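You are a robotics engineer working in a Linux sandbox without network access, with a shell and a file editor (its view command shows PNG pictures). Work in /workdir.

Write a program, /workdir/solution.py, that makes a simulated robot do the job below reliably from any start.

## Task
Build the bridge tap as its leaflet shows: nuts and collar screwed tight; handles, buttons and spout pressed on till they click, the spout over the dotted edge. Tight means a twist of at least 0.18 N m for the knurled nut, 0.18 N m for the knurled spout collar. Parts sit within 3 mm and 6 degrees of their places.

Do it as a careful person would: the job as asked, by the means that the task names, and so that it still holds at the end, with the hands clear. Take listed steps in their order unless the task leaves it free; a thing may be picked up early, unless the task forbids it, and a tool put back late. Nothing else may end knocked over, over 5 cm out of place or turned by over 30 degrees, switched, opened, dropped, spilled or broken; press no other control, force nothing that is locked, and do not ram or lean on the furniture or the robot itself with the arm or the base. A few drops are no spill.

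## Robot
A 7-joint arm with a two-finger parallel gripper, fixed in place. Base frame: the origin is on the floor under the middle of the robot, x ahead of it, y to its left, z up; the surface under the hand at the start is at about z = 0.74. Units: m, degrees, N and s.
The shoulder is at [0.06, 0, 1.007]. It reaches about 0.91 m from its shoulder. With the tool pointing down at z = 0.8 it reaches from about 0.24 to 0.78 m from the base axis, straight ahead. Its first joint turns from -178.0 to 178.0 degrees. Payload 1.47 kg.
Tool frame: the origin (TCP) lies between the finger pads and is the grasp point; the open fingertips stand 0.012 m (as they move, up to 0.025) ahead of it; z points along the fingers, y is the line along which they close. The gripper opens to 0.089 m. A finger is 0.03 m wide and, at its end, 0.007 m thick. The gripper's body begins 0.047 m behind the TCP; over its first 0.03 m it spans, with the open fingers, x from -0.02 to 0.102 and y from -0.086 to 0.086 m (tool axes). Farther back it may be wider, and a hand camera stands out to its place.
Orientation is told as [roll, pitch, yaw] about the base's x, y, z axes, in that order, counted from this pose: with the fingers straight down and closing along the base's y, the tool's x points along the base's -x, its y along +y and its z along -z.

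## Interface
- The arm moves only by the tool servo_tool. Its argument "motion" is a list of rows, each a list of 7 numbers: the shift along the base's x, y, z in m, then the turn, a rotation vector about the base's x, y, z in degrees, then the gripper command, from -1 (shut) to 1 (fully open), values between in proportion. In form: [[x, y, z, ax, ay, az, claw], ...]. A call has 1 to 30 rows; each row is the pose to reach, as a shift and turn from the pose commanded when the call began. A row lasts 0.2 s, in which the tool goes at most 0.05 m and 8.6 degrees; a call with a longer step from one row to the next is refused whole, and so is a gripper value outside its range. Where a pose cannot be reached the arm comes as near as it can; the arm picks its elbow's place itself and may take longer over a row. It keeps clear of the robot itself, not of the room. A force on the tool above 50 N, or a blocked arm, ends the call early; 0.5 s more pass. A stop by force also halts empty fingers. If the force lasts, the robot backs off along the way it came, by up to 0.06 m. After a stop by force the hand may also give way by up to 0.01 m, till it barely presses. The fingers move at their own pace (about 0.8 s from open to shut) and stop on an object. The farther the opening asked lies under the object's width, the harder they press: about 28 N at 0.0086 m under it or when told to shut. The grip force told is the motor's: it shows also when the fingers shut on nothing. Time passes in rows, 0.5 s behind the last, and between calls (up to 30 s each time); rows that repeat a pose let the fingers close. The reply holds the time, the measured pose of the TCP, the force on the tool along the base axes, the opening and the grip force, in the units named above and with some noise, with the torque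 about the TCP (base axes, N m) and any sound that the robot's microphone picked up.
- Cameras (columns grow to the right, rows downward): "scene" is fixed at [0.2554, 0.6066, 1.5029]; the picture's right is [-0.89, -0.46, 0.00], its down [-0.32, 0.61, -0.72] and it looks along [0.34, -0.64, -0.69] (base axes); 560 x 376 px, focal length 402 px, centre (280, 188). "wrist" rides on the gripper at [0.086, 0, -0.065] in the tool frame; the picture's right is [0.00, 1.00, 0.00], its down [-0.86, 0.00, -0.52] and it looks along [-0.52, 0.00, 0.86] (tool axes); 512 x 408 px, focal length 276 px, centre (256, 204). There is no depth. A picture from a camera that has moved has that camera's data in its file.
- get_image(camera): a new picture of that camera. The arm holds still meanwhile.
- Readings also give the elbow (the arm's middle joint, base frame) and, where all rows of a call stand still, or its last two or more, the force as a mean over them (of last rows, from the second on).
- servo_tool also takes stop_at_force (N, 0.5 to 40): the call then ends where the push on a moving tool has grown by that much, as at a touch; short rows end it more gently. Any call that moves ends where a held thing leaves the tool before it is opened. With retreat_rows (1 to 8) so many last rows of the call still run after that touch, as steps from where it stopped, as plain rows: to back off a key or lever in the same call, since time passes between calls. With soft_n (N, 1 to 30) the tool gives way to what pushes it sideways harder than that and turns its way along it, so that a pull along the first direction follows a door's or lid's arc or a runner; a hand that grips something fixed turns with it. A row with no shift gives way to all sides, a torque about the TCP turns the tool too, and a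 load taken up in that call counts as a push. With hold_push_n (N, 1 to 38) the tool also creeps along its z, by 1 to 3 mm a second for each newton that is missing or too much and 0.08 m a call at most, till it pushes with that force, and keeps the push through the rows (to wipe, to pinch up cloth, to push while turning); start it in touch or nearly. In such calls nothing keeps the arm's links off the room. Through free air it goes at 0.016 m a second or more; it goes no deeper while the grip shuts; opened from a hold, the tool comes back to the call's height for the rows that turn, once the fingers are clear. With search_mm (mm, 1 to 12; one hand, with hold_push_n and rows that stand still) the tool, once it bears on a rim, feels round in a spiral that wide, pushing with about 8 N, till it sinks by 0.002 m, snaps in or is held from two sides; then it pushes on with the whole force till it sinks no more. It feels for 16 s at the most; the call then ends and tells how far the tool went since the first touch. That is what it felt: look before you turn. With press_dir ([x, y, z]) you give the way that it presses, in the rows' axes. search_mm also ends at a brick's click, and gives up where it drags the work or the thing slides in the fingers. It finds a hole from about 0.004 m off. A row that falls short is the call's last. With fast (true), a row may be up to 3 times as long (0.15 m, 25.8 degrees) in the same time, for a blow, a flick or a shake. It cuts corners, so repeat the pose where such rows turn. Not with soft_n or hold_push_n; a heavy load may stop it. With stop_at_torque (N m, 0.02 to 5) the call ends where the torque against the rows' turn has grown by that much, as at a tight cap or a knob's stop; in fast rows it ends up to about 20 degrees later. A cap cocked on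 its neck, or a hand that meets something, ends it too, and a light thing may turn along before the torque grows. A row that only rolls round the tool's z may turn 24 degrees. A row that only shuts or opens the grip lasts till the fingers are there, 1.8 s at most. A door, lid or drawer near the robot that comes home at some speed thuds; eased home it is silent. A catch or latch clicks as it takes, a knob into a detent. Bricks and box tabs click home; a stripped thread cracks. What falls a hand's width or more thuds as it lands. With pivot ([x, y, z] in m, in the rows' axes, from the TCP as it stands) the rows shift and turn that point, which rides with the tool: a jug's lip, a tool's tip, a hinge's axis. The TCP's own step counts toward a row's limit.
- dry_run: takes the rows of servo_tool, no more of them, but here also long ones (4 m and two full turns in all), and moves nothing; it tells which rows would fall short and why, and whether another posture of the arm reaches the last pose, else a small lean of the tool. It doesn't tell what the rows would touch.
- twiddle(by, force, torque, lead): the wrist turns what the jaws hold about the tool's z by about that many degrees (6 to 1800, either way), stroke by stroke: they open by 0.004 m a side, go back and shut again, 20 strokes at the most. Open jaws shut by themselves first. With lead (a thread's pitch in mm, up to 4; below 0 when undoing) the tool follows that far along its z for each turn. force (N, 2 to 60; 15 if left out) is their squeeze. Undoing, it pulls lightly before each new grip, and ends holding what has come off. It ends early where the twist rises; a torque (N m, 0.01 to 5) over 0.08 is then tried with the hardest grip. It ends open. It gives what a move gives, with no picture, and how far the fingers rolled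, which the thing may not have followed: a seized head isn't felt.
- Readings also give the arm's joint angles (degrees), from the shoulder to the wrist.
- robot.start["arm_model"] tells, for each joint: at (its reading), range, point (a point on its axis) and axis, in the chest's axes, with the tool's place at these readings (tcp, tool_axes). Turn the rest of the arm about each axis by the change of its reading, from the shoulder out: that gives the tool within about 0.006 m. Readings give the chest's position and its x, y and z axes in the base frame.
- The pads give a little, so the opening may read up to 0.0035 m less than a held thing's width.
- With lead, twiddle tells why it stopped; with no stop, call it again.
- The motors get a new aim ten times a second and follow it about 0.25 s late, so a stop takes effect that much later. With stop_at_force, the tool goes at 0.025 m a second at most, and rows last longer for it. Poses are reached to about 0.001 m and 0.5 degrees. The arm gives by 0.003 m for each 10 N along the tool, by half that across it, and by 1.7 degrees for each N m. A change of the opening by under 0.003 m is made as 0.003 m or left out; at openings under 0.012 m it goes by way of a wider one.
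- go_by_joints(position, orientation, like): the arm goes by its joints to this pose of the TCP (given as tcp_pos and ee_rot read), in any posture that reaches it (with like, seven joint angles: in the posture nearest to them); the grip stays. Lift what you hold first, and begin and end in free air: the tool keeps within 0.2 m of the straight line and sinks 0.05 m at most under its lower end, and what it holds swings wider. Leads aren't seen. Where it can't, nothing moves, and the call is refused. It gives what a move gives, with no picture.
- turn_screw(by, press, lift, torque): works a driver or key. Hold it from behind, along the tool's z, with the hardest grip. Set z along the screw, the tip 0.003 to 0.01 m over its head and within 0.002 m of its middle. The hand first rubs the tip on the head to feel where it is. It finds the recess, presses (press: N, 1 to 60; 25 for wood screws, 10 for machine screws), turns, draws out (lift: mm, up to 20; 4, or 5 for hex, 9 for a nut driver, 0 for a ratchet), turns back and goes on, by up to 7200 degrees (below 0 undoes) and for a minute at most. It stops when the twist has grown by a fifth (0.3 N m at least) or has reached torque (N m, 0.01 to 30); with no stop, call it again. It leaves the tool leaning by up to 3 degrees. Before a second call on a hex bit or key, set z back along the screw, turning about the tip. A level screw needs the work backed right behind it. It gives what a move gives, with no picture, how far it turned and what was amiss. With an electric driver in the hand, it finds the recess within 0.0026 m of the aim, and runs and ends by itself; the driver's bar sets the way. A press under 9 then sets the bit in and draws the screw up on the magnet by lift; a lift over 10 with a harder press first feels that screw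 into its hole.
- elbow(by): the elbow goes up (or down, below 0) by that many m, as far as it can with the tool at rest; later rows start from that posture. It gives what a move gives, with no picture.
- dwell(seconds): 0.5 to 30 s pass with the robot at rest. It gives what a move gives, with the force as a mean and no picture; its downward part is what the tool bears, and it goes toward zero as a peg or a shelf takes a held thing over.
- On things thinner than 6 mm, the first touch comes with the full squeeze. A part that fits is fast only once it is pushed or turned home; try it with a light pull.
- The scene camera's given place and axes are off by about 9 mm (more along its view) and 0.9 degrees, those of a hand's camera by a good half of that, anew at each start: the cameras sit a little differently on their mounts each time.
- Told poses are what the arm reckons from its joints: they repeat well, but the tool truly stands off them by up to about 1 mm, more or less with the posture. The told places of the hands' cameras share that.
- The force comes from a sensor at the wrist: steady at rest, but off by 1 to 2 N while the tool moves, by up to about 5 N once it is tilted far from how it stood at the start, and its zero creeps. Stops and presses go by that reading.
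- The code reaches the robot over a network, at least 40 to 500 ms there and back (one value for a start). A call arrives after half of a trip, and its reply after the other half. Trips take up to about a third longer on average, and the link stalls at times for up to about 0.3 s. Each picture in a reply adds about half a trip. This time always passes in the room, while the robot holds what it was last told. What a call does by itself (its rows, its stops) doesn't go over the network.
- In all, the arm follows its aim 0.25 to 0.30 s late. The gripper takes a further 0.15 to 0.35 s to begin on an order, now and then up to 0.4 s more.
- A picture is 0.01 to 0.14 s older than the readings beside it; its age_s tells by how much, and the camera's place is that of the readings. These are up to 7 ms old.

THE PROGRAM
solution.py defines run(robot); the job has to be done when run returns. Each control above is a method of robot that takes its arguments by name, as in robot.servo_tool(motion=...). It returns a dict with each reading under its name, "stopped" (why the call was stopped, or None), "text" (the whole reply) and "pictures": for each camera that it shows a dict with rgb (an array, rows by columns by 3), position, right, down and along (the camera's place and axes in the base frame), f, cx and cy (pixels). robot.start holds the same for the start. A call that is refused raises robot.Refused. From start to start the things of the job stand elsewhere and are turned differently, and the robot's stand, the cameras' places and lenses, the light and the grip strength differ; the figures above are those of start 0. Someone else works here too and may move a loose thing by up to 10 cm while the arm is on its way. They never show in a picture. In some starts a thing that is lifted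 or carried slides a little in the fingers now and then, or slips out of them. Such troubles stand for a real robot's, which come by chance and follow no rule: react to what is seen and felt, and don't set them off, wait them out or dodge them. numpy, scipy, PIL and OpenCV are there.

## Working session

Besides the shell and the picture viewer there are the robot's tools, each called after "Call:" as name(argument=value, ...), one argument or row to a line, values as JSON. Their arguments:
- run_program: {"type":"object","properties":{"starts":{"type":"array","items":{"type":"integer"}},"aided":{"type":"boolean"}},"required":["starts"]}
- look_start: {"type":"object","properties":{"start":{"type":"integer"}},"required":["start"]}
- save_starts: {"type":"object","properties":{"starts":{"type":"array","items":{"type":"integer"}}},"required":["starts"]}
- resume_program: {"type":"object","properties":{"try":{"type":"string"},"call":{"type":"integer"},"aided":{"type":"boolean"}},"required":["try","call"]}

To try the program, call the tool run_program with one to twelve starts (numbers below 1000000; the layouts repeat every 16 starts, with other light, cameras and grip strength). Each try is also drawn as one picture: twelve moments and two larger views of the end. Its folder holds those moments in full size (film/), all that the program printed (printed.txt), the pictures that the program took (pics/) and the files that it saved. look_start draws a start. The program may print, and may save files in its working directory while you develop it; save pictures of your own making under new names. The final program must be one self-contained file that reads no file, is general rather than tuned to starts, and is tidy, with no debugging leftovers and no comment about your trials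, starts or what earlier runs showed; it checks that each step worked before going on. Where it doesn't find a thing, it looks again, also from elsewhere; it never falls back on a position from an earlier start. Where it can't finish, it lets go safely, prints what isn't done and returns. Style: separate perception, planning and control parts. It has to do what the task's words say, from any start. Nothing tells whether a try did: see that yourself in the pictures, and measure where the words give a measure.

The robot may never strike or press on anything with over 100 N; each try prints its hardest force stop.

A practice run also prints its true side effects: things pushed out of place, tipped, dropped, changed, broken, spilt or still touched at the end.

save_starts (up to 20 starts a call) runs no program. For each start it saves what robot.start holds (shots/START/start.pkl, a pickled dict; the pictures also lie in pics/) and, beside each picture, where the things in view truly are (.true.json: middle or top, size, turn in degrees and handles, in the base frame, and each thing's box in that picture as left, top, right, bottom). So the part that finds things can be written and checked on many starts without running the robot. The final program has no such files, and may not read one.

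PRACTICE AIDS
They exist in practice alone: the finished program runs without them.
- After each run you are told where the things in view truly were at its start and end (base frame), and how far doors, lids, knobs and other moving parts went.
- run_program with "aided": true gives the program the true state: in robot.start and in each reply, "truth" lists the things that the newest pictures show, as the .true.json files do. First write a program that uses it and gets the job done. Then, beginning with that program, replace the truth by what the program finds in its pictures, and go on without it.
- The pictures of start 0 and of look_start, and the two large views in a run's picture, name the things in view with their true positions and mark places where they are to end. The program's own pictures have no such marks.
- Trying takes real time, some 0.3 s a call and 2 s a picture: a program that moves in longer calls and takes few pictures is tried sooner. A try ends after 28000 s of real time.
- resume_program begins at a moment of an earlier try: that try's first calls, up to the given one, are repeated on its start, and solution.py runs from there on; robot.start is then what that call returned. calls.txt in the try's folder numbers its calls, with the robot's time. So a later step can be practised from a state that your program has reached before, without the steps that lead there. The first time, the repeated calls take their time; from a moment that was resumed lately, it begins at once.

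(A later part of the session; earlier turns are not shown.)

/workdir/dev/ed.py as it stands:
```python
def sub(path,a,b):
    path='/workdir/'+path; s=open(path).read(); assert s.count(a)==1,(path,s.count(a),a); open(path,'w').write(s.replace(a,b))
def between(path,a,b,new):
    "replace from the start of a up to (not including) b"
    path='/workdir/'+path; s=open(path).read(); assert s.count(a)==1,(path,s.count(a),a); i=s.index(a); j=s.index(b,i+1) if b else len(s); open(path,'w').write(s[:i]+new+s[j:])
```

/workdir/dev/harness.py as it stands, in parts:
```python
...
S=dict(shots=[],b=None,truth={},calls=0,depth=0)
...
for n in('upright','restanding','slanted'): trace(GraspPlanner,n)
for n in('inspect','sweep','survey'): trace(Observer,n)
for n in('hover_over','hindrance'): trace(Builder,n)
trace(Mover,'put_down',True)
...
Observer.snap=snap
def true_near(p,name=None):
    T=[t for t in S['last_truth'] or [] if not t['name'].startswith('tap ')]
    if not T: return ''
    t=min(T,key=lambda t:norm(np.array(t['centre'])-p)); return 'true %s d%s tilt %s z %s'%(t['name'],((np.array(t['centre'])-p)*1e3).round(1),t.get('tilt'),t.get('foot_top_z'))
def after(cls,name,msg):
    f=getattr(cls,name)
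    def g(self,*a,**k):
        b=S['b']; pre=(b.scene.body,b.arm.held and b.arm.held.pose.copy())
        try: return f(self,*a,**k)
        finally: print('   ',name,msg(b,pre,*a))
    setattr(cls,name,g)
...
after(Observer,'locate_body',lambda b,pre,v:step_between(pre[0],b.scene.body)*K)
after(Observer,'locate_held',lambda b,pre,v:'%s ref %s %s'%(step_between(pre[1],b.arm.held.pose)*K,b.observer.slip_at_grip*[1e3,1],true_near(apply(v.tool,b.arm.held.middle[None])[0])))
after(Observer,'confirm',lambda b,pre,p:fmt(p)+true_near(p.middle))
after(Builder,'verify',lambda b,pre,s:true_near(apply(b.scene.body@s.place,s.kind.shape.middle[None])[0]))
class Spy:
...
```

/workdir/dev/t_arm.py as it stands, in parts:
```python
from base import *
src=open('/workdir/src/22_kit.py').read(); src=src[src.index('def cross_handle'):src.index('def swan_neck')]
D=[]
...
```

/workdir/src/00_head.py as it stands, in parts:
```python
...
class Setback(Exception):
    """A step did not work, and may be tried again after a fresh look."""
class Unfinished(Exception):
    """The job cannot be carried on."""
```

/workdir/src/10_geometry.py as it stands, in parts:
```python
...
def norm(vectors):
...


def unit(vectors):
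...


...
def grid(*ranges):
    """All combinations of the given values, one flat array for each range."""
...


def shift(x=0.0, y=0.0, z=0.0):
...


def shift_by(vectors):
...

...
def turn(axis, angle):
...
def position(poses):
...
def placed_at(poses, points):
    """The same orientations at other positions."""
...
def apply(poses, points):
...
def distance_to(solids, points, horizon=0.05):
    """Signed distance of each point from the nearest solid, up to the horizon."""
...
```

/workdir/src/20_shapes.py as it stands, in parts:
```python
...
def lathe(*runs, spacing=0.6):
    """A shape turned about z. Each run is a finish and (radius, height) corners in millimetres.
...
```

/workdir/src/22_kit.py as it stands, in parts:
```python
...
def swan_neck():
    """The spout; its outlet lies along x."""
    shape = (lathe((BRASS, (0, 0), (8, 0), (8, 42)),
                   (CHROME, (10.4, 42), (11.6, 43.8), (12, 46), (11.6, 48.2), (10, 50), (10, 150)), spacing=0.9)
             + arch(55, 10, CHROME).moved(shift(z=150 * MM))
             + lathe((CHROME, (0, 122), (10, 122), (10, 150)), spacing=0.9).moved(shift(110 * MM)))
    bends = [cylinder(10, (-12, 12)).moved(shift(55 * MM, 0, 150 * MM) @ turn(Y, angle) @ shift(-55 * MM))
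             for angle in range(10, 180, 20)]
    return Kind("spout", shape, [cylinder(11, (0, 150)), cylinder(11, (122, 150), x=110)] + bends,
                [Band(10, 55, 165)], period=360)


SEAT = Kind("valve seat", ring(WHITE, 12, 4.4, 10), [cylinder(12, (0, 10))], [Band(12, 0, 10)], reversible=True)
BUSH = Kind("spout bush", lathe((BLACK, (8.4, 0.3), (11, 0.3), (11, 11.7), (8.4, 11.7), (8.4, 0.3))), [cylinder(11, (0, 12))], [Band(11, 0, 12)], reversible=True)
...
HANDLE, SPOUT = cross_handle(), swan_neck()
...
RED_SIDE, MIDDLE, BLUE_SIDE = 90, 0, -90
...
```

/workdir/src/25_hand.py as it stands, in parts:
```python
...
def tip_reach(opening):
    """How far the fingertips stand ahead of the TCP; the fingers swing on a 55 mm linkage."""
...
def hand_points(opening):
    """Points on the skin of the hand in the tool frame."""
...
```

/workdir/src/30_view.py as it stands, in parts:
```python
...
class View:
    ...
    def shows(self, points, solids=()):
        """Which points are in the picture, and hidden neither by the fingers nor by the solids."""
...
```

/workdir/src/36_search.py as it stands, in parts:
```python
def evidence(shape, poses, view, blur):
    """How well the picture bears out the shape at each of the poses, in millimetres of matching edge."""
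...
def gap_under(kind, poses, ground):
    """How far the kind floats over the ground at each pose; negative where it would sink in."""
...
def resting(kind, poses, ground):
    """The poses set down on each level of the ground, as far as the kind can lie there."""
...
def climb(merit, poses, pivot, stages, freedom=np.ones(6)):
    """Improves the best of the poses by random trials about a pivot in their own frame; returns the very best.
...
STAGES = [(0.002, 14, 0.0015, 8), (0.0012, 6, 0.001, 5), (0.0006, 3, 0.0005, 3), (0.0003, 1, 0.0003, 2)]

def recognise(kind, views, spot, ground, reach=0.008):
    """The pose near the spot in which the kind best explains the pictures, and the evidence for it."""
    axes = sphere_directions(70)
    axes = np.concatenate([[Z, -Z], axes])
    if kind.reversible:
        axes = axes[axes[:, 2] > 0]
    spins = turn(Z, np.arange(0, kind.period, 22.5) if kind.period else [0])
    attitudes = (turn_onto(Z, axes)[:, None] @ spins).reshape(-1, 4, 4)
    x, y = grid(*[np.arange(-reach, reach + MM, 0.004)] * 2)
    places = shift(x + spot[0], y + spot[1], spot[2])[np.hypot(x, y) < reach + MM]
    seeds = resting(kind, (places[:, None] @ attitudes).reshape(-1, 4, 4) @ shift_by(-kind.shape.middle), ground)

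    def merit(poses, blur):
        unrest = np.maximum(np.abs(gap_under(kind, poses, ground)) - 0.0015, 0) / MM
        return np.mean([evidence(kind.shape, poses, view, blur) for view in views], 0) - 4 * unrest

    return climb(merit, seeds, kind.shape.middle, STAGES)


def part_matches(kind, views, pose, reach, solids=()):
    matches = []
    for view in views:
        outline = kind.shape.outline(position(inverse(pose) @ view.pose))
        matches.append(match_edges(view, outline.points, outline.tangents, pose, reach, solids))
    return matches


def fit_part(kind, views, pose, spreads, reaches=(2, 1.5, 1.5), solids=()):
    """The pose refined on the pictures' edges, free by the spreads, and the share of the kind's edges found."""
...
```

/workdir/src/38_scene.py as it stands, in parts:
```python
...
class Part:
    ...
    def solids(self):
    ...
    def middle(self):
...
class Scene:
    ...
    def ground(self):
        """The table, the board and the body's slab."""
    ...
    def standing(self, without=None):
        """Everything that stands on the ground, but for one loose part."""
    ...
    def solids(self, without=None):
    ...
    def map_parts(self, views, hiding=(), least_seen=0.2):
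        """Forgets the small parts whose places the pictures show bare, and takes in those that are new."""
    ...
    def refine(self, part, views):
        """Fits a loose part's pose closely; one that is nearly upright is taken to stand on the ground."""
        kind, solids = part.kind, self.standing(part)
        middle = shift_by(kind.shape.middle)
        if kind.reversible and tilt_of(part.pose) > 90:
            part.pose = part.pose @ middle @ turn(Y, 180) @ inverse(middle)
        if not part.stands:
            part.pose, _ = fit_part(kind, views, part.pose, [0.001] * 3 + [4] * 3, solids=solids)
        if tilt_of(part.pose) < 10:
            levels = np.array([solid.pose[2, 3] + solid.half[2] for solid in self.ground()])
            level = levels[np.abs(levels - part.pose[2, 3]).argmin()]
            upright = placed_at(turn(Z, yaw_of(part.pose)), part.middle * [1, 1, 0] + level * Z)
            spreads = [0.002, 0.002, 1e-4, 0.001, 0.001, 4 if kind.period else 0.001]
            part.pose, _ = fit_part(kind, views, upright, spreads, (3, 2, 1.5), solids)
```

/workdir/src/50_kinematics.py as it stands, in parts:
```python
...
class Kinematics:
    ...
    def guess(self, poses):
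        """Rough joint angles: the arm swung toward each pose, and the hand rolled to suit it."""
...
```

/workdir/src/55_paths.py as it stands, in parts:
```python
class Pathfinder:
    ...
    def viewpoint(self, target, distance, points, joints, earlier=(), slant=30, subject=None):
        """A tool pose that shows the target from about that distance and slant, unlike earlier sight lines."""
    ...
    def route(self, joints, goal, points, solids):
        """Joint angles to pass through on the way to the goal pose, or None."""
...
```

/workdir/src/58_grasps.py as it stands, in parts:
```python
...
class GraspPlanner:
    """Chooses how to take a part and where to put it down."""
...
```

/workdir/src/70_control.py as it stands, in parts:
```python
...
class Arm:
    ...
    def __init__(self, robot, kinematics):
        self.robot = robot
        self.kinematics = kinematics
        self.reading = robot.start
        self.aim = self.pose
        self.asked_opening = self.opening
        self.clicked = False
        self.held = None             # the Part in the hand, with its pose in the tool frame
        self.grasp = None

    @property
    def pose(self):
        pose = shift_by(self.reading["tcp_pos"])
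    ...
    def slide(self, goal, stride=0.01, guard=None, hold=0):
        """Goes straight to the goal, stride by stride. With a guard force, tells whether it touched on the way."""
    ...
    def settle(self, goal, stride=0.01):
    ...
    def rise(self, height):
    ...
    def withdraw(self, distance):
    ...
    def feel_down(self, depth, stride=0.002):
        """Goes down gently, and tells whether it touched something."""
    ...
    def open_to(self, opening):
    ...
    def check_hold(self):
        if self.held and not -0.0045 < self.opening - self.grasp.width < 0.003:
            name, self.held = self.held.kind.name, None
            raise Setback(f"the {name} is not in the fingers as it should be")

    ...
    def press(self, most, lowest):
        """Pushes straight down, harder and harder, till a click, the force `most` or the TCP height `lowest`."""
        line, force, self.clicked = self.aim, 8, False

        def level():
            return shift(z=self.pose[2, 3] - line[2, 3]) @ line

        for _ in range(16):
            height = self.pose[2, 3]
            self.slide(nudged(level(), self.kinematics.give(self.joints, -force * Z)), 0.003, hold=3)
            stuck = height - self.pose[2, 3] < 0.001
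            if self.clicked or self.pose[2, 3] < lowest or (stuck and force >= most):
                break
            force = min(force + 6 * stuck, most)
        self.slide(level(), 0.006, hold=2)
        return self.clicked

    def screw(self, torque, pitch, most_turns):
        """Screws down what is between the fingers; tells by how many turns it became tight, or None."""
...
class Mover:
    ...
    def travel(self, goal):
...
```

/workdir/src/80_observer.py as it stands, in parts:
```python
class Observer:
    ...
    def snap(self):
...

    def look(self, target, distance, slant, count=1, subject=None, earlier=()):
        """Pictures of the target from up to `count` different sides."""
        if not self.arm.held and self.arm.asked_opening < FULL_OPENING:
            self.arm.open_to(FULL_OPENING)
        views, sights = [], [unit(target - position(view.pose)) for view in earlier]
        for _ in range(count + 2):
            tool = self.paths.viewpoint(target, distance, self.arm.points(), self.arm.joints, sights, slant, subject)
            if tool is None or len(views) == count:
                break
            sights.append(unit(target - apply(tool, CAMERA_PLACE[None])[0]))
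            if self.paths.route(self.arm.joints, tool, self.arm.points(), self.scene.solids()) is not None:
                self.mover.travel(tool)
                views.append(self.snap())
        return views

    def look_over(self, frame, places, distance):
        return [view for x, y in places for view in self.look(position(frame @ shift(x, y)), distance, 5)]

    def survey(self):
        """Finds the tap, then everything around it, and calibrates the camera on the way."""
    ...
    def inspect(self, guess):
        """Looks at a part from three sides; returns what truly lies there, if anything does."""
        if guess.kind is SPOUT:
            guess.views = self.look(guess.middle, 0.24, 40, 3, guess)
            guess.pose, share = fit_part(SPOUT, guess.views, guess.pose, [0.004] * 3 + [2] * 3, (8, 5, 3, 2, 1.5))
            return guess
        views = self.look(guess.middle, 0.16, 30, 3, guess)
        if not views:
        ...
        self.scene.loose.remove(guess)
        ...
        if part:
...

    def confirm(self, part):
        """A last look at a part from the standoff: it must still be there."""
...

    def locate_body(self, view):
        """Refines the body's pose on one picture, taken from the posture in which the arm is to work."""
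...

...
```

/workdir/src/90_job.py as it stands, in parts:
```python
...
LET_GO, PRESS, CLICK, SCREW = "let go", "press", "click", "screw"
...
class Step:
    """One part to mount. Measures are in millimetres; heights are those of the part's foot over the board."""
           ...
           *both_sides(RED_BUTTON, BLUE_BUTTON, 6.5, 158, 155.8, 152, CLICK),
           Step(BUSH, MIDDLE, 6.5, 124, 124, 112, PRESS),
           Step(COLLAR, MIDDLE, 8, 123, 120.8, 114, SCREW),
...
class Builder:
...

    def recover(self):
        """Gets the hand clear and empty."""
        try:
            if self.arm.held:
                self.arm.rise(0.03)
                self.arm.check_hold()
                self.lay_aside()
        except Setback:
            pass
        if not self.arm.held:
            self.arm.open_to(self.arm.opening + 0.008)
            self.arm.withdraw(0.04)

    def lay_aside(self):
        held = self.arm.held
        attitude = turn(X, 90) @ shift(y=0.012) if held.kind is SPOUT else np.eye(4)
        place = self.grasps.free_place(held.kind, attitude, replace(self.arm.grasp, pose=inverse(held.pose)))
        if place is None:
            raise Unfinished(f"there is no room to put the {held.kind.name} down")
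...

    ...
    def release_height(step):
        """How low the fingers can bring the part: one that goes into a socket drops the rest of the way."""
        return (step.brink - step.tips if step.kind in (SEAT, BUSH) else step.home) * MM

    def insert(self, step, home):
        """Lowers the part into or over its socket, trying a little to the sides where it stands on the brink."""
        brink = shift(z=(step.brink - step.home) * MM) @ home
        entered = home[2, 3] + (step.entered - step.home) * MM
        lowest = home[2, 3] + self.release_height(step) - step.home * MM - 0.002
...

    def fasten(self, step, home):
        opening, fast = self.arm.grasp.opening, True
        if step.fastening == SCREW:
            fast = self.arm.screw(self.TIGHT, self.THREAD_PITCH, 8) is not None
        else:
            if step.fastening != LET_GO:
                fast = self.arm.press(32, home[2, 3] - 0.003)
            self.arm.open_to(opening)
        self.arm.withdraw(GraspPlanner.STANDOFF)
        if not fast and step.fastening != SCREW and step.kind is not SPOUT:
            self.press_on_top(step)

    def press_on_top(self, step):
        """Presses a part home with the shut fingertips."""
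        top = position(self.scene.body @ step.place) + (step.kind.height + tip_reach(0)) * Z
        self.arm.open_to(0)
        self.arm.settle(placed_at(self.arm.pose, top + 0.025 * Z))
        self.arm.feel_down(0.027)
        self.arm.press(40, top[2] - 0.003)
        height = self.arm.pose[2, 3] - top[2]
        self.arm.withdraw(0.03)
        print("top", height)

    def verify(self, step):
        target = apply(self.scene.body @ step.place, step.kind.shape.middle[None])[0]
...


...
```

```bash
cd /workdir/dev; python3 - <<'E'
from ed import *
sub('src/22_kit.py','''    shape = (lathe((BRASS, (0, 0), (8, 0), (8, 42)),
''','''    shape = (lathe((BRASS, (0, 0), (8, 0), (8, 8.5)), (BLACK, (8, 8.5), (8, 11)), (BRASS, (8, 11), (8, 15.5)),
                   (BLACK, (8, 15.5), (8, 18)), (BRASS, (8, 18), (8, 42)),
''')
# spout search
sub('src/36_search.py','''def recognise(kind''','''def settle_in(kind, views, seeds, ground, stages):
    """The pose, climbed to from the seeds, in which the kind rests on the ground and best explains the pictures."""
    def merit(poses, blur):
        unrest = np.maximum(np.abs(gap_under(kind, poses, ground)) - 0.0015, 0) / MM
        return np.mean([evidence(kind.shape, poses, view, blur) for view in views], 0) - 4 * unrest

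    seeds = resting(kind, seeds @ shift_by(-kind.shape.middle), ground)
    batches = np.array_split(seeds, len(seeds) // 20000 + 1)
    seeds = np.concatenate([batch[np.argsort(-merit(batch, stages[0][0]))[:100]] for batch in batches])
    return climb(merit, seeds, kind.shape.middle, stages)


def recognise_spout(views, spot, ground, reach):
    """Like recognise, for the spout lying on either side."""
    offsets = np.arange(-reach, reach + MM, 0.014)
    x, y, yaw, side = grid(spot[0] + offsets, spot[1] + offsets, np.arange(0, 360, 10), (90, -90))
    stages = [(0.006, 40, 0.005, 5), (0.004, 14, 0.003, 4), (0.002, 6, 0.002, 2), (0.001, 2, 0.001, 1)]
    return settle_in(SPOUT, views, shift(x, y, spot[2]) @ turn(Z, yaw) @ turn(X, side), ground, stages)


def recognise(kind''')
between('src/36_search.py','    seeds = resting(kind, (places[:, None]','\n\ndef part_matches','''    return settle_in(kind, views, (places[:, None] @ attitudes).reshape(-1, 4, 4), ground, STAGES)
''')
sub('src/38_scene.py','''        if not part.stands:
            part.pose, _ = fit_part(kind, views, part.pose, [0.001] * 3 + [4] * 3, solids=solids)
''','''        if kind is SPOUT:
            spreads = [0.003, 0.003, 1e-4, 0.001, 0.001, 2] if part.stands else [0.003] * 3 + [2] * 3
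            part.pose, _ = fit_part(kind, views, part.pose, spreads, (8, 5, 3, 2, 1.5), solids)
            return
        if not part.stands:
            part.pose, _ = fit_part(kind, views, part.pose, [0.001] * 3 + [4] * 3, solids=solids)
''')
# control
sub('src/70_control.py','''        self.grasp = None

''','''        self.grasp = None
        self.lost = None             # a Part that has left the fingers, with the pose where that was noticed

''')
sub('src/70_control.py','''            name, self.held = self.held.kind.name, None
            raise Setback(f"the {name} is not in the fingers as it should be")''','''            self.lost, self.held = Part(self.held.kind, self.pose @ self.held.pose), None
            raise Setback(f"the {self.lost.kind.name} is not in the fingers as it should be")''')
sub('src/70_control.py','line, force, self.clicked = self.aim, 8, False','line, force = self.aim, 8')
sub('src/70_control.py','''        for _ in range(16):
            height''','''        for _ in range(24):
            height''')
sub('src/70_control.py','''        self.slide(level(), 0.006, hold=2)
        return self.clicked
''','''        self.slide(level(), 0.006, hold=2)
''')
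# observer
between('src/80_observer.py','    def look(self','    def look_over','''    def look(self, target, distance, slant, count=1, subject=None, earlier=()):
        """Pictures of the target from up to `count` different sides, with the fingers opened out of the way."""
        views, sights = [], [unit(target - position(view.pose)) for view in earlier]
        for _ in range(count + 2):
            points = self.arm.points() if self.arm.held else np.concatenate([self.arm.points(), hand_points(FULL_OPENING)])
            tool = self.paths.viewpoint(target, distance, points, self.arm.joints, sights, slant, subject)
            if tool is None:
                break
            sights.append(unit(target - apply(tool, CAMERA_PLACE[None])[0]))
            if self.paths.route(self.arm.joints, tool, self.arm.points(), self.scene.solids()) is not None:
                self.mover.travel(tool)
                if not self.arm.held and self.arm.asked_opening < FULL_OPENING:
                    self.arm.open_to(FULL_OPENING)
                views.append(self.snap())
            if len(views) == count:
                break
        return views

''')
between('src/80_observer.py','''        if guess.kind is SPOUT:
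            guess.views''','        views = self.look(guess.middle, 0.16','''        if guess.kind is SPOUT:
            return self._inspect_spout(guess)
''')
between('src/80_observer.py','    def confirm(self','    def locate_body','''    def _inspect_spout(self, spout):
        """The spout is looked for where it was last, and then as lying farther and farther around there."""
        for reach in (0, 0.14, 0.28):
            if reach:
                views = self.look(spout.middle, 0.3 + reach / 2, 15, 3, spout)
                spout.pose, _ = recognise_spout(views, spout.middle * [1, 1, 0] + self.scene.board[2, 3] * Z,
                                                self.scene.ground(), reach)
            spout.views = self.look(spout.middle, 0.26, 45 if spout.stands else 25, 3, spout)
            before = spout.pose
            self.scene.refine(spout, spout.views)
            if fit_part(SPOUT, spout.views, spout.pose, [1e-4] * 6, [1.5], self.scene.standing(spout))[1] > 0.25:
                self.scene.loose = [part for part in self.scene.loose
                                    if part is spout or distance_to(spout.solids, part.middle) > 0.005]
                return spout
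            spout.pose = before
        raise Unfinished("the spout is not to be found")

    def search_below(self, lost):
        """Looks from well above for a part that has left the fingers."""
        spot = lost.middle * [1, 1, 0] + (self.scene.board[2, 3] + 0.01) * Z
        if lost.kind is SPOUT:
            self.scene.loose.append(lost)
        else:
            self.scene.map_parts(self.look(spot, 0.3, 15, 3))

    def confirm(self, part):
        """A last look at a part from the standoff: it must still be there."""
        view = self.snap()
        shown = [evidence(part.kind.shape, part.pose[None], each, 0.001)[0] for each in [view] + part.views]
        if view.shows(part.middle[None], self.scene.standing(part))[0] and shown[0] < 0.3 * np.mean(shown[1:]):
            if part.kind is not SPOUT:
                self.scene.loose.remove(part)
                self.scene.map_parts([view])
            raise Setback(f"the {part.kind.name} is no longer where it was")
        self.scene.refine(part, part.views + [view])

''')
# job
sub('src/90_job.py','Step(BUSH, MIDDLE, 6.5, 124, 124, 112, PRESS)','Step(BUSH, MIDDLE, 6.5, 124, 124, 119, PRESS)')
between('src/90_job.py','    def recover(self','    def lay_aside','''    def recover(self):
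        """Gets the hand clear and empty, and looks for anything that it has lost."""
        for _ in range(3):
            try:
                if self.arm.held:
                    self.arm.check_hold()
                    self.arm.rise(0.03)
                    self.lay_aside()
                else:
                    self.arm.open_to(self.arm.opening + 0.008)
                    self.arm.withdraw(0.04)
                lost, self.arm.lost = self.arm.lost, None
                return lost and self.observer.search_below(lost)
            except Setback as setback:
                print(f"while getting clear, {setback}")
        raise Unfinished("the hand can't get clear")

''')
between('src/90_job.py','    def fasten(self','    def verify','''    def fasten(self, step, home):
        opening = self.arm.grasp.opening
        if step.fastening == SCREW:
            self.arm.screw(self.TIGHT, self.THREAD_PITCH, 8)
        else:
            if step.fastening != LET_GO:
                self.arm.press(38 if step.kind is SPOUT else 30, home[2, 3] - (0.012 if step.kind is SPOUT else 0.003))
            self.arm.open_to(opening)
        self.arm.withdraw(GraspPlanner.STANDOFF)
        if step.fastening in (PRESS, CLICK) and not self.arm.clicked and step.kind is not SPOUT:
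            self.press_on_top(step)

    def press_on_top(self, step):
        """Presses a part home with the shut fingertips; tells by how much it then stands too high."""
        top = position(self.scene.body @ step.place) + (step.kind.height + tip_reach(0)) * Z
        self.arm.open_to(0)
        self.arm.settle(placed_at(self.arm.pose, top + 0.025 * Z))
        self.arm.feel_down(0.027)
        self.arm.press(40, top[2] - 0.003)
        excess = self.arm.pose[2, 3] - top[2]
        self.arm.withdraw(0.03)
        return excess

''')
sub('src/90_job.py','''        brink = shift(z=(step.brink - step.home) * MM) @ home
''','''        self.arm.clicked = False
        brink = shift(z=(step.brink - step.home) * MM) @ home
''')
sub('src/90_job.py','if step.kind in (SEAT, BUSH) else step.home)','if step.kind is SEAT else step.home)')
sub('dev/harness.py',"for n in('hover_over','hindrance')","for n in('hover_over','hindrance','press_on_top')")
sub('dev/harness.py',"for n in('inspect','sweep','survey')","for n in('inspect','sweep','survey','search_below')")
between('dev/harness.py','def true_near','def after','''TN={'valve seat':'seat','red cartridge':'red tap','blue cartridge':'blue tap','knurled nut':'nut','valve shroud':'shroud','cross handle':'handle','red button':'red index','blue button':'blue index','spout bush':'bush','spout collar':'collar','spout':'swan'}
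def true_near(p,name=None):
    T=[t for t in S['last_truth'] or [] if not t['name'].startswith('tap ') and (name is None or TN[name] in t['name'])]
    if not T: return 'true ?'
    t=min(T,key=lambda t:norm(np.array(t['centre'])-p)); return ' TRUE %s d%s tilt %s yaw %s'%(t['name'] if name is None else '',((np.array(t['centre'])-p)*1e3).round(1),t.get('tilt'),t.get('yaw'))
''')
sub('dev/harness.py',"true_near(apply(v.tool,b.arm.held.middle[None])[0])","true_near(apply(v.tool,b.arm.held.middle[None])[0],b.arm.held.kind.name)")
sub('dev/harness.py',"s.kind.shape.middle[None])[0]))","s.kind.shape.middle[None])[0],s.kind.name))")
E
cat > ../solution.py <<'E'
exec(compile(open('/workdir/dev/harness.py').read(),'/workdir/dev/harness.py','exec'))
E
python3 -c "
from base import *"; python3 -m pyflakes --version
```

```text
python3.13: No module named pyflakes
```

```bash
cd /workdir/dev; python3 - <<'E'
from ed import *
sub('src/80_observer.py','self.scene.loose.append(lost)','self.scene.loose.append(Part(SPOUT, shift_by(spot) @ turn(X, 90) @ shift_by(-SPOUT.shape.middle)))')
E
cat > sm.py <<'E'
"short summary of run logs: python3 sm.py 021"
import sys,glob,re
for f in sorted(glob.glob(f'/workdir/runs/{sys.argv[1]}_start*/log.txt')):
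    L=open(f).read().splitlines(); st=int(re.search(r'start(\d+)',f)[1]); print('==',st,'L%d'%(st%16))
    for i,l in enumerate(L):
        m=re.search(r'verify.*d\[(.*?)\] tilt (\d+) yaw (\S+)',l)
        if m:
            d=[float(x) for x in m[1].split()]
            if max(map(abs,d))>1.8 or int(m[2])>2: print('  ',L[i+1][:40],l[10:90])
        elif l.startswith(('trying','while','stopped','Traceback')) or 'REFUSED' in l or 'Error' in l or 'thud' in l or 'crack' in l or 'hindrance' in l: print('  ',i,l[:130])
        m=re.search(r'locate_held \[(.*?)\]',l)
        if m and max(abs(float(x)) for x in m[1].split())>1.5: print('  ',i,l[4:130])
E
```

```text
(no output)
```

Call:
run_program(
  starts=[64,65,67,68,69,71,72,73,75,76,77,79],
  aided=true,
)

```text
start 64: the program ran to its end; ended at 642 s after 362 calls; force stops 0; side effects: none; picture: runs/021_start64/film.png
truly, at the start (base frame, m): valve seat middle [0.549, 0.146, 0.757], turned -179.0 degrees; red tap cartridge middle [0.799, -0.166, 0.758], turned 110.0 degrees; valve shroud middle [0.545, 0.048, 0.765], turned 19.0 degrees; valve seat middle [0.727, -0.039, 0.757], turned -33.0 degrees; blue tap cartridge middle [0.589, 0.36, 0.752], turned 178.0 degrees; valve shroud middle [0.554, -0.292, 0.765], turned 172.0 degrees; spout bush middle [0.76, 0.092, 0.758], turned -122.0 degrees; knurled nut middle [0.674, 0.127, 0.758], turned 166.0 degrees; cross handle middle [0.645, 0.215, 0.766], turned -90.0 degrees; red index button middle [0.66, -0.416, 0.76], turned 18.0 degrees; knurled nut middle [0.535, -0.375, 0.758], turned -111.0 degrees; cross handle middle [0.669, -0.318, 0.766], turned 162.0 degrees; blue index button middle [0.563, 0.274, 0.76], turned -131.0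 degrees; knurled spout collar middle [0.598, 0.135, 0.762], turned -175.0 degrees; swan neck spout middle [0.728, -0.315, 0.863], turned 0.0 degrees
truly, at the end (base frame, m): valve shroud middle [0.545, 0.048, 0.765], turned 19.0 degrees; valve shroud middle [0.554, -0.292, 0.765], turned 172.0 degrees; red index button middle [0.66, -0.416, 0.76], turned 18.0 degrees; knurled nut middle [0.535, -0.375, 0.758], turned -111.0 degrees; cross handle middle [0.669, -0.318, 0.766], turned 162.0 degrees; knurled spout collar middle [0.598, 0.135, 0.762], turned -175.0 degrees; swan neck spout middle [0.728, -0.315, 0.863], turned 0.0 degrees; blue t-shirt middle [0.918, -0.523, 0.784], its own corners (two of the hem, then the upper outer ends) [[1.012, -0.515, 0.743], [0.907, -0.542, 0.742], [0.999, -0.394, 0.752], [0.987, -0.583, 0.741]], the middle of its top edge [0.808, -0.491, 0.744], 12% lying open; tap body middle [0.64, -0.05, 0.814], turned -90.0 degrees; tap kit board middle [0.64, -0.05, 0.808], turned -90.0 degrees
mounted 3 retries 0 ['stopped, as no blue cartridge is to be found; not done: blue cartridge (blue side), knurled nut (red']

start 65: the program ran to its end; ended at 2493 s after 1096 calls; force stops 0; side effects: none; picture: runs/021_start65/film.png
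truly, at the start (base frame, m): valve seat middle [0.546, -0.067, 0.757], turned 135.0 degrees; red tap cartridge middle [0.801, -0.084, 0.76], turned -45.0 degrees; valve shroud middle [0.502, 0.252, 0.761], turned 147.0 degrees; valve seat middle [0.739, -0.002, 0.757], turned -97.0 degrees; blue tap cartridge middle [0.674, 0.223, 0.779], turned -4.0 degrees; valve shroud middle [0.567, -0.321, 0.765], turned 23.0 degrees; spout bush middle [0.762, 0.099, 0.758], turned -126.0 degrees; knurled nut middle [0.518, 0.047, 0.758], turned 59.0 degrees; cross handle middle [0.644, 0.31, 0.766], turned -142.0 degrees; red index button middle [0.686, -0.41, 0.76], turned -68.0 degrees; knurled nut middle [0.568, -0.403, 0.758], turned 93.0 degrees; cross handle middle [0.606, -0.242, 0.766], turned 64.0 degrees; blue index button middle [0.517, 0.108, 0.76], turned -165.0 degrees; knurled spout collar middle [0.725, 0.225, 0.762], turned -90.0 degrees; swan neck spout middle [0.728, -0.315, 0.863], turned 0.0 degrees
truly, at the end (base frame, m): valve shroud middle [0.641, 0.04, 0.865], turned 73.0 degrees; valve shroud middle [0.64, -0.14, 0.865], turned 40.0 degrees; spout bush middle [0.64, -0.05, 0.877], turned -151.0 degrees; cross handle middle [0.64, -0.14, 0.896], turned 180.0 degrees; red index button middle [0.64, 0.04, 0.912], turned -56.0 degrees; cross handle middle [0.64, 0.04, 0.896], turned 91.0 degrees; blue index button middle [0.64, -0.14, 0.912], turned 169.0 degrees; knurled spout collar middle [0.725, 0.225, 0.762], turned -90.0 degrees; swan neck spout middle [0.728, -0.315, 0.863], turned 0.0 degrees; tap body middle [0.64, -0.05, 0.814], turned -90.0 degrees; tap kit board middle [0.64, -0.05, 0.808], turned -90.0 degrees; tap leaflet middle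 [0.913, -0.048, 0.873], turned -93.0 degrees
mounted 13 retries 8 ['stopped, as too many tries went wrong; not done: spout collar (middle), spout (middle)']

start 67: the program ran to its end; ended at 3249 s after 1683 calls; force stops 0; side effects: none; picture: runs/021_start67/film.png
truly, at the start (base frame, m): valve seat middle [0.575, 0.159, 0.757], turned 147.0 degrees; red tap cartridge middle [0.735, -0.084, 0.779], turned 119.0 degrees; valve shroud middle [0.525, -0.138, 0.765], turned -104.0 degrees; valve seat middle [0.687, -0.345, 0.757], turned -177.0 degrees; blue tap cartridge middle [0.47, 0.127, 0.752], turned 90.0 degrees; valve shroud middle [0.564, -0.229, 0.765], turned 149.0 degrees; spout bush middle [0.785, 0.208, 0.746], turned 34.0 degrees; knurled nut middle [0.507, 0.249, 0.755], turned -79.0 degrees; cross handle middle [0.651, 0.183, 0.766], turned -15.0 degrees; red index button middle [0.593, -0.417, 0.76], turned 92.0 degrees; knurled nut middle [0.509, -0.398, 0.756], turned -51.0 degrees; cross handle middle [0.585, -0.308, 0.766], turned 76.0 degrees; blue index button middle [0.66, 0.285, 0.76], turned -90.0 degrees; knurled spout collar middle [0.576, 0.345, 0.757], turned -4.0 degrees; swan neck spout middle [0.728, -0.315, 0.863], turned 0.0 degrees; tap body middle [0.64, -0.05, 0.814], turned -90.0 degrees
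truly, at the end (base frame, m): valve shroud middle [0.641, 0.04, 0.865], turned -84.0 degrees; valve shroud middle [0.641, -0.14, 0.865], turned 162.0 degrees; cross handle middle [0.64, -0.14, 0.896], turned -89.0 degrees; red index button middle [0.64, 0.04, 0.912], turned 135.0 degrees; cross handle middle [0.64, 0.04, 0.896], turned 90.0 degrees; swan neck spout middle [0.728, -0.315, 0.863], turned 0.0 degrees; tap body middle [0.64, -0.05, 0.814], turned -90.0 degrees; tap kit board middle [0.64, -0.05, 0.808], turned -90.0 degrees; tap leaflet middle [0.916, -0.131, 0.873], turned -96.0 degrees; blue t-shirt middle [0.918, -0.523, 0.784], its own corners (two of the hem, then the upper outer ends) [[1.012, -0.515, 0.743], [0.907, -0.542, 0.742], [0.999, -0.394, 0.752], [0.987, -0.583, 0.741]], the middle of its top edge [0.808, -0.491, 0.744], 12% lying open
mounted 14 retries 7 ['stopped, as too many tries went wrong; not done: spout (middle)']

start 68: the program did not end by itself; ended at 68 s after 55 calls; force stops 0; side effects: none; picture: runs/021_start68/film.png
truly, at the start (base frame, m): valve seat middle [0.656, 0.022, 0.757], turned 91.0 degrees; red tap cartridge middle [0.754, -0.218, 0.779], turned 99.0 degrees; valve shroud middle [0.522, -0.097, 0.765], turned -89.0 degrees; valve seat middle [0.571, -0.415, 0.757], turned -34.0 degrees; blue tap cartridge middle [0.609, 0.062, 0.779], turned -90.0 degrees; valve shroud middle [0.63, -0.316, 0.765], turned 85.0 degrees; spout bush middle [0.714, 0.063, 0.758], turned 115.0 degrees; knurled nut middle [0.528, 0.174, 0.758], turned 105.0 degrees; cross handle middle [0.536, 0.024, 0.766], turned -19.0 degrees; red index button middle [0.527, -0.266, 0.76], turned -59.0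 degrees; knurled nut middle [0.54, -0.516, 0.758], turned -67.0 degrees; cross handle middle [0.782, -0.291, 0.757], turned 53.0 degrees; blue index button middle [0.611, 0.259, 0.748], turned 87.0 degrees; knurled spout collar middle [0.725, 0.125, 0.762], turned -90.0 degrees; swan neck spout middle [0.728, -0.415, 0.863], turned 0.0 degrees; tap body middle [0.64, -0.15, 0.814], turned -90.0 degrees
truly, at the end (base frame, m): valve seat middle [0.656, 0.022, 0.757], turned 91.0 degrees; red tap cartridge middle [0.754, -0.218, 0.779], turned 99.0 degrees; valve shroud middle [0.522, -0.097, 0.765], turned -89.0 degrees; valve seat middle [0.571, -0.415, 0.757], turned -34.0 degrees; blue tap cartridge middle [0.609, 0.062, 0.779], turned -90.0 degrees; valve shroud middle [0.63, -0.316, 0.765], turned 85.0 degrees; spout bush middle [0.714, 0.063, 0.758], turned 115.0 degrees; knurled nut middle [0.528, 0.174, 0.758], turned 105.0 degrees; cross handle middle [0.536, 0.024, 0.766], turned -19.0 degrees; red index button middle [0.527, -0.266, 0.76], turned -59.0 degrees; knurled nut middle [0.54, -0.516, 0.758], turned -67.0 degrees; cross handle middle [0.782, -0.291, 0.757], turned 53.0 degrees; blue index button middle [0.611, 0.259, 0.748], turned 87.0 degrees; knurled spout collar middle [0.725, 0.125, 0.762], turned -90.0 degrees; swan neck spout middle [0.728, -0.415, 0.863], turned 0.0 degrees; tap body middle [0.64, -0.15, 0.814], turned -90.0 degrees

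start 69: the program ran to its end; ended at 606 s after 379 calls; force stops 0; side effects: none; picture: runs/021_start69/film.png
truly, at the start (base frame, m): valve seat middle [0.555, -0.039, 0.757], turned -94.0 degrees; red tap cartridge middle [0.555, -0.426, 0.779], turned -120.0 degrees; valve shroud middle [0.504, -0.101, 0.762], turned -40.0 degrees; valve seat middle [0.556, -0.208, 0.757], turned -179.0 degrees; blue tap cartridge middle [0.644, -0.059, 0.779], turned -111.0 degrees; valve shroud middle [0.763, -0.399, 0.765], turned 11.0 degrees; spout bush middle [0.736, -0.109, 0.758], turned 46.0 degrees; knurled nut middle [0.587, 0.101, 0.758], turned -128.0 degrees; cross handle middle [0.645, 0.015, 0.766], turned -90.0 degrees; red index button middle [0.524, -0.353, 0.76], turned 89.0 degrees; knurled nut middle [0.52, -0.571, 0.758], turned 167.0 degrees; cross handle middle [0.665, -0.491, 0.766], turned 115.0 degrees; blue index button middle [0.66, 0.085, 0.76], turned -90.0 degrees; knurled spout collar middle [0.725, 0.025, 0.762], turned -90.0 degrees; swan neck spout middle [0.728, -0.515, 0.863], turned 0.0 degrees
truly, at the end (base frame, m): red tap cartridge middle [0.64, -0.16, 0.871], turned -97.0 degrees; valve shroud middle [0.503, -0.101, 0.761], turned -40.0 degrees; blue tap cartridge middle [0.64, -0.339, 0.871], turned -148.0 degrees; valve shroud middle [0.763, -0.399, 0.765], turned 11.0 degrees; spout bush middle [0.736, -0.109, 0.758], turned 46.0 degrees; knurled nut middle [0.587, 0.101, 0.758], turned -128.0 degrees; cross handle middle [0.645, 0.015, 0.766], turned -90.0 degrees; red index button middle [0.524, -0.353, 0.76], turned 89.0 degrees; knurled nut middle [0.52, -0.571, 0.758], turned 167.0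 degrees; cross handle middle [0.665, -0.491, 0.766], turned 116.0 degrees; blue index button middle [0.66, 0.085, 0.76], turned -90.0 degrees; knurled spout collar middle [0.725, 0.025, 0.762], turned -90.0 degrees; swan neck spout middle [0.728, -0.515, 0.863], turned 0.0 degrees; tap leaflet middle [0.928, -0.308, 0.873], turned -92.0 degrees; blue t-shirt middle [0.918, -0.723, 0.784], its own corners (two of the hem, then the upper outer ends) [[1.012, -0.715, 0.743], [0.908, -0.742, 0.742], [0.999, -0.594, 0.752], [0.987, -0.782, 0.741]], the middle of its top edge [0.808, -0.691, 0.744], 12% lying open; tap body middle [0.64, -0.25, 0.814], turned -90.0 degrees
mounted 3 retries 2 ['stopped, as the blue cartridge is out of reach; not done: blue cartridge (blue side), knurled nut (r']

start 71: the program did not end by itself; ended at 2210 s after 1282 calls; force stops 0; side effects: none; picture: runs/021_start71/film.png
truly, at the start (base frame, m): valve seat middle [0.476, -0.268, 0.757], turned 83.0 degrees; red tap cartridge middle [0.273, -0.605, 0.779], turned 24.0 degrees; valve shroud middle [0.537, -0.346, 0.765], turned -72.0 degrees; valve seat middle [0.34, -0.63, 0.757], turned -39.0 degrees; blue tap cartridge middle [0.655, -0.132, 0.752], turned 136.0 degrees; valve shroud middle [0.559, -0.521, 0.765], turned -34.0 degrees; spout bush middle [0.575, -0.452, 0.758], turned -110.0 degrees; knurled nut middle [0.584, -0.209, 0.758], turned 135.0 degrees; cross handle middle [0.608, -0.304, 0.766], turned -135.0 degrees; red index button middle [0.232, -0.447, 0.748], turned -166.0 degrees; knurled nut middle [0.13, -0.732, 0.756], turned 109.0 degrees; cross handle middle [0.233, -0.679, 0.766], turned -135.0 degrees; blue index button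 middle [0.525, -0.138, 0.748], turned -11.0 degrees; knurled spout collar middle [0.672, -0.354, 0.762], turned -135.0 degrees; swan neck spout middle [0.292, -0.738, 0.863], turned -45.0 degrees; tap body middle [0.417, -0.488, 0.814], turned -135.0 degrees
truly, at the end (base frame, m): valve shroud middle [0.48, -0.425, 0.865], turned -159.0 degrees; valve shroud middle [0.353, -0.551, 0.865], turned -140.0 degrees; spout bush middle [0.417, -0.487, 0.877], turned -119.0 degrees; cross handle middle [0.353, -0.551, 0.896], turned 134.0 degrees; red index button middle [0.48, -0.424, 0.912], turned 126.0 degrees; cross handle middle [0.48, -0.424, 0.896], turned -136.0 degrees; blue index button middle [0.353, -0.551, 0.912], turned -106.0 degrees; knurled spout collar middle [0.672, -0.353, 0.762], turned -135.0 degrees; swan neck spout middle [0.292, -0.737, 0.863], turned -45.0 degrees; tap body middle [0.417, -0.487, 0.814], turned -135.0 degrees; tap kit board middle [0.417, -0.488, 0.808], turned -135.0 degrees; tap leaflet middle [0.624, -0.676, 0.873], turned -134.0 degrees

start 72: the program ran to its end; ended at 2013 s after 1126 calls; force stops 0; side effects: none; picture: runs/021_start72/film.png
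truly, at the start (base frame, m): valve seat middle [0.539, 0.153, 0.757], turned -138.0 degrees; red tap cartridge middle [0.668, -0.194, 0.779], turned -65.0 degrees; valve shroud middle [0.645, 0.185, 0.765], turned -90.0 degrees; valve seat middle [0.797, -0.059, 0.745], turned -43.0 degrees; blue tap cartridge middle [0.54, 0.247, 0.779], turned -120.0 degrees; valve shroud middle [0.782, -0.276, 0.76], turned 77.0 degrees; spout bush middle [0.735, 0.113, 0.758], turned -43.0 degrees; knurled nut middle [0.61, 0.258, 0.758], turned 100.0 degrees; cross handle middle [0.534, 0.005, 0.766], turned -122.0 degrees; red index button middle [0.535, -0.184, 0.76], turned -56.0 degrees; knurled nut middle [0.52, -0.12, 0.758], turned -28.0 degrees; cross handle middle [0.647, -0.28, 0.766], turned -99.0 degrees; blue index button middle [0.675, 0.255, 0.76], turned -107.0 degrees; knurled spout collar middle [0.725, 0.275, 0.762], turned -90.0 degrees; swan neck spout middle [0.728, -0.265, 0.863], turned 0.0 degrees; tap body middle [0.64, 0.0, 0.814], turned -90.0 degrees
truly, at the end (base frame, m): valve shroud middle [0.641, 0.09, 0.865], turned -105.0 degrees; valve shroud middle [0.64, -0.091, 0.865], turned 125.0 degrees; cross handle middle [0.64, 0.09, 0.896], turned -179.0 degrees; red index button middle [0.64, 0.09, 0.912], turned -18.0 degrees; cross handle middle [0.64, -0.09, 0.896], turned -90.0 degrees; blue index button middle [0.64, -0.09, 0.912], turned -136.0 degrees; knurled spout collar middle [0.64, 0.0, 0.876], turned 85.0 degrees; swan neck spout middle [0.585, 0.0, 0.955], turned -90.0 degrees; tap body middle [0.64, 0.0, 0.814], turned -90.0 degrees; tap kit board middle [0.64, 0.0, 0.808], turned -90.0 degrees; tap leaflet middle [0.933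, -0.011, 0.873], turned -89.0 degrees
mounted 15 retries 0 []

start 73: the program ran to its end; ended at 2486 s after 1205 calls; force stops 0; side effects: none; picture: runs/021_start73/film.png
truly, at the start (base frame, m): valve seat middle [0.521, -0.116, 0.757], turned 119.0 degrees; red tap cartridge middle [0.551, -0.3, 0.779], turned 171.0 degrees; valve shroud middle [0.5, 0.24, 0.761], turned -100.0 degrees; valve seat middle [0.565, -0.18, 0.757], turned -90.0 degrees; blue tap cartridge middle [0.54, 0.027, 0.779], turned 99.0 degrees; valve shroud middle [0.748, -0.101, 0.765], turned -178.0 degrees; spout bush middle [0.797, 0.121, 0.746], turned -130.0 degrees; knurled nut middle [0.665, 0.26, 0.758], turned -52.0 degrees; cross handle middle [0.542, 0.119, 0.766], turned 7.0 degrees; red index button middle [0.437, -0.332, 0.749], turned 19.0 degrees; knurled nut middle [0.59, -0.35, 0.758], turned -14.0 degrees; cross handle middle [0.642, -0.197, 0.766], turned 33.0 degrees; blue index button middle [0.664, 0.191, 0.76], turned 123.0 degrees; knurled spout collar middle [0.594, 0.243, 0.762], turned -57.0 degrees; swan neck spout middle [0.728, -0.265, 0.863], turned 0.0 degrees; tap body middle [0.64, 0.0, 0.814], turned -90.0 degrees
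truly, at the end (base frame, m): valve shroud middle [0.64, 0.091, 0.865], turned 101.0 degrees; valve shroud middle [0.641, -0.089, 0.865], turned -175.0 degrees; cross handle middle [0.64, 0.09, 0.896], turned 0.0 degrees; red index button middle [0.64, 0.09, 0.912], turned -169.0 degrees; cross handle middle [0.64, -0.09, 0.896], turned 0.0 degrees; blue index button middle [0.64, -0.09, 0.912], turned 75.0 degrees; knurled spout collar middle [0.64, 0.0, 0.876], turned -92.0 degrees; swan neck spout middle [0.728, -0.265, 0.863], turned 0.0 degrees; tap body middle [0.64, 0.0, 0.814], turned -90.0 degrees; tap kit board middle [0.64, 0.0, 0.808], turned -90.0 degrees; tap leaflet middle [0.918, -0.081, 0.873], turned -89.0 degrees; blue t-shirt middle [0.918, -0.473, 0.784], its own corners (two of the hem, then the upper outer ends) [[1.012, -0.465, 0.743], [0.907, -0.492, 0.742], [0.999, -0.344, 0.752], [0.987, -0.533, 0.741]], the middle of its top edge [0.808, -0.441, 0.744], 12% lying open
mounted 14 retries 9 ['stopped, as too many tries went wrong; not done: spout (middle)']

start 75: the program ran to its end; ended at 2437 s after 1196 calls; force stops 0; side effects: none; picture: runs/021_start75/film.png
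truly, at the start (base frame, m): valve seat middle [0.545, 0.087, 0.745], turned -157.0 degrees; red tap cartridge middle [0.636, -0.298, 0.779], turned -156.0 degrees; valve shroud middle [0.688, 0.073, 0.765], turned 20.0 degrees; valve seat middle [0.639, -0.256, 0.757], turned 175.0 degrees; blue tap cartridge middle [0.582, 0.262, 0.779], turned 153.0 degrees; valve shroud middle [0.839, -0.229, 0.753], turned 105.0 degrees; spout bush middle [0.75, 0.114, 0.758], turned 131.0 degrees; knurled nut middle [0.581, -0.071, 0.758], turned -165.0 degrees; cross handle middle [0.695, 0.165, 0.766], turned -90.0 degrees; red index button middle [0.585, -0.42, 0.76], turned 93.0 degrees; knurled nut middle [0.642, -0.478, 0.755], turned -138.0 degrees; cross handle middle [0.607, -0.362, 0.766], turned 1.0 degrees; blue index button middle [0.507, 0.156, 0.749], turned -96.0 degrees; knurled spout collar middle [0.554, 0.033, 0.758], turned -82.0 degrees; swan neck spout middle [0.778, -0.365, 0.863], turned 0.0 degrees; tap body middle [0.69, -0.1, 0.814], turned -90.0 degrees
truly, at the end (base frame, m): valve shroud middle [0.691, -0.01, 0.865], turned 5.0 degrees; valve shroud middle [0.69, -0.19, 0.865], turned 81.0 degrees; cross handle middle [0.69, -0.01, 0.896], turned -89.0 degrees; red index button middle [0.69, -0.01, 0.912], turned 130.0 degrees; cross handle middle [0.69, -0.19, 0.896], turned 1.0 degrees; blue index button middle [0.69, -0.19, 0.912], turned -156.0 degrees; knurled spout collar middle [0.69, -0.1, 0.876], turned -73.0 degrees; swan neck spout middle [0.635, -0.101, 0.955], turned -90.0 degrees; tap body middle [0.69, -0.1, 0.814], turned -90.0 degrees; tap kit board middle [0.69, -0.1, 0.808], turned -90.0 degrees; tap leaflet middle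 [0.975, -0.1, 0.873], turned -90.0 degrees
mounted 15 retries 3 []

start 76: the program ran to its end; ended at 3348 s after 1519 calls; force stops 0; side effects: none; picture: runs/021_start76/film.png
truly, at the start (base frame, m): valve seat middle [0.533, -0.023, 0.757], turned -6.0 degrees; red tap cartridge middle [0.743, -0.074, 0.779], turned -147.0 degrees; valve shroud middle [0.731, 0.226, 0.765], turned -8.0 degrees; valve seat middle [0.796, -0.033, 0.745], turned -43.0 degrees; blue tap cartridge middle [0.516, -0.076, 0.779], turned 4.0 degrees; valve shroud middle [0.809, -0.306, 0.753], turned -67.0 degrees; spout bush middle [0.754, 0.154, 0.758], turned 104.0 degrees; knurled nut middle [0.574, 0.245, 0.758], turned 27.0 degrees; cross handle middle [0.657, 0.314, 0.766], turned -60.0 degrees; red index button middle [0.599, -0.38, 0.76], turned 82.0 degrees; knurled nut middle [0.506, -0.205, 0.754], turned -103.0 degrees; cross handle middle [0.569, -0.291, 0.766], turned 31.0 degrees; blue index button middle [0.538, 0.087, 0.76], turned -52.0 degrees; knurled spout collar middle [0.551, 0.18, 0.762], turned -129.0 degrees; swan neck spout middle [0.728, -0.315, 0.863], turned 0.0 degrees
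truly, at the end (base frame, m): valve shroud middle [0.64, 0.04, 0.865], turned -28.0 degrees; valve shroud middle [0.641, -0.141, 0.865], turned -46.0 degrees; cross handle middle [0.64, -0.141, 0.896], turned -90.0 degrees; red index button middle [0.64, 0.039, 0.912], turned 114.0 degrees; cross handle middle [0.64, 0.039, 0.896], turned 90.0 degrees; blue index button middle [0.64, -0.141, 0.912], turned 8.0 degrees; knurled spout collar middle [0.64, -0.051, 0.876], turned -150.0 degrees; swan neck spout middle [0.585, -0.052, 0.955], turned -89.0 degrees; tap body middle [0.64, -0.051, 0.814], turned -90.0 degrees; tap kit board middle [0.64, -0.05, 0.808], turned -90.0 degrees; tap leaflet middle [0.925, -0.001, 0.873], turned -90.0 degrees
mounted 15 retries 3 []

start 77: the program ran to its end; ended at 1972 s after 1080 calls; force stops 0; side effects: none; picture: runs/021_start77/film.png
truly, at the start (base frame, m): valve seat middle [0.617, 0.149, 0.757], turned -24.0 degrees; red tap cartridge middle [0.723, -0.224, 0.779], turned -156.0 degrees; valve shroud middle [0.668, 0.061, 0.765], turned 11.0 degrees; valve seat middle [0.632, -0.322, 0.757], turned 111.0 degrees; blue tap cartridge middle [0.54, -0.117, 0.779], turned 60.0 degrees; valve shroud middle [0.751, -0.301, 0.765], turned 30.0 degrees; spout bush middle [0.735, 0.1, 0.758], turned -49.0 degrees; knurled nut middle [0.507, 0.069, 0.755], turned 16.0 degrees; cross handle middle [0.522, 0.176, 0.766], turned -21.0 degrees; red index button middle [0.52, -0.375, 0.76], turned 51.0 degrees; knurled nut middle [0.549, -0.276, 0.758], turned 176.0 degrees; cross handle middle [0.584, -0.387, 0.766], turned -149.0 degrees; blue index button middle [0.571, 0.012, 0.76], turned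 -108.0 degrees; knurled spout collar middle [0.681, 0.123, 0.762], turned 171.0 degrees; swan neck spout middle [0.728, -0.415, 0.863], turned 0.0 degrees; tap body middle [0.64, -0.15, 0.814], turned -90.0 degrees
truly, at the end (base frame, m): valve shroud middle [0.64, -0.06, 0.865], turned -9.0 degrees; valve shroud middle [0.641, -0.241, 0.865], turned 63.0 degrees; cross handle middle [0.64, -0.06, 0.896], turned 90.0 degrees; red index button middle [0.64, -0.06, 0.912], turned 84.0 degrees; cross handle middle [0.64, -0.24, 0.896], turned -90.0 degrees; blue index button middle [0.64, -0.24, 0.912], turned -144.0 degrees; knurled spout collar middle [0.64, -0.15, 0.876], turned 137.0 degrees; swan neck spout middle [0.585, -0.15, 0.955], turned -90.0 degrees; tap body middle [0.64, -0.15, 0.814], turned -90.0 degrees; tap kit board middle [0.64, -0.15, 0.808], turned -90.0 degrees; tap leaflet middle [0.909, -0.211, 0.873], turned -86.0 degrees
mounted 15 retries 2 []

start 79: the program ran to its end; ended at 2329 s after 1376 calls; force stops 0; side effects: none; picture: runs/021_start79/film.png
truly, at the start (base frame, m): valve seat middle [0.67, 0.236, 0.757], turned 114.0 degrees; red tap cartridge middle [0.789, -0.194, 0.767], turned -142.0 degrees; valve shroud middle [0.506, 0.055, 0.763], turned 23.0 degrees; valve seat middle [0.557, -0.011, 0.757], turned -108.0 degrees; blue tap cartridge middle [0.524, 0.184, 0.779], turned -95.0 degrees; valve shroud middle [0.738, 0.006, 0.765], turned 63.0 degrees; spout bush middle [0.774, 0.29, 0.752], turned -162.0 degrees; knurled nut middle [0.556, 0.397, 0.758], turned 39.0 degrees; cross handle middle [0.645, 0.315, 0.766], turned -90.0 degrees; red index button middle [0.686, -0.274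, 0.76], turned 112.0 degrees; knurled nut middle [0.568, -0.316, 0.758], turned -78.0 degrees; cross handle middle [0.608, -0.244, 0.766], turned 152.0 degrees; blue index button middle [0.488, 0.295, 0.748], turned 151.0 degrees; knurled spout collar middle [0.63, 0.389, 0.762], turned -151.0 degrees; swan neck spout middle [0.728, -0.215, 0.863], turned 0.0 degrees; tap body middle [0.64, 0.05, 0.814], turned -90.0 degrees
truly, at the end (base frame, m): valve shroud middle [0.641, 0.141, 0.865], turned -136.0 degrees; valve shroud middle [0.64, -0.04, 0.865], turned 60.0 degrees; spout bush middle [0.64, 0.051, 0.877], turned -152.0 degrees; cross handle middle [0.64, -0.04, 0.896], turned 180.0 degrees; red index button middle [0.64, 0.14, 0.912], turned -124.0 degrees; cross handle middle [0.64, 0.14, 0.896], turned -179.0 degrees; blue index button middle [0.64, -0.04, 0.912], turned 28.0 degrees; knurled spout collar middle [0.63, 0.389, 0.762], turned -151.0 degrees; swan neck spout middle [0.468, -0.308, 0.752], turned -2.0 degrees; tap leaflet middle [0.916, 0.117, 0.873], turned -91.0 degrees; tap body middle [0.64, 0.05, 0.814], turned -90.0 degrees; tap kit board middle [0.64, 0.05, 0.808], turned -90.0 degrees
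mounted 13 retries 0 ['stopped, as no spout collar is to be found; not done: spout collar (middle), spout (middle)']
```

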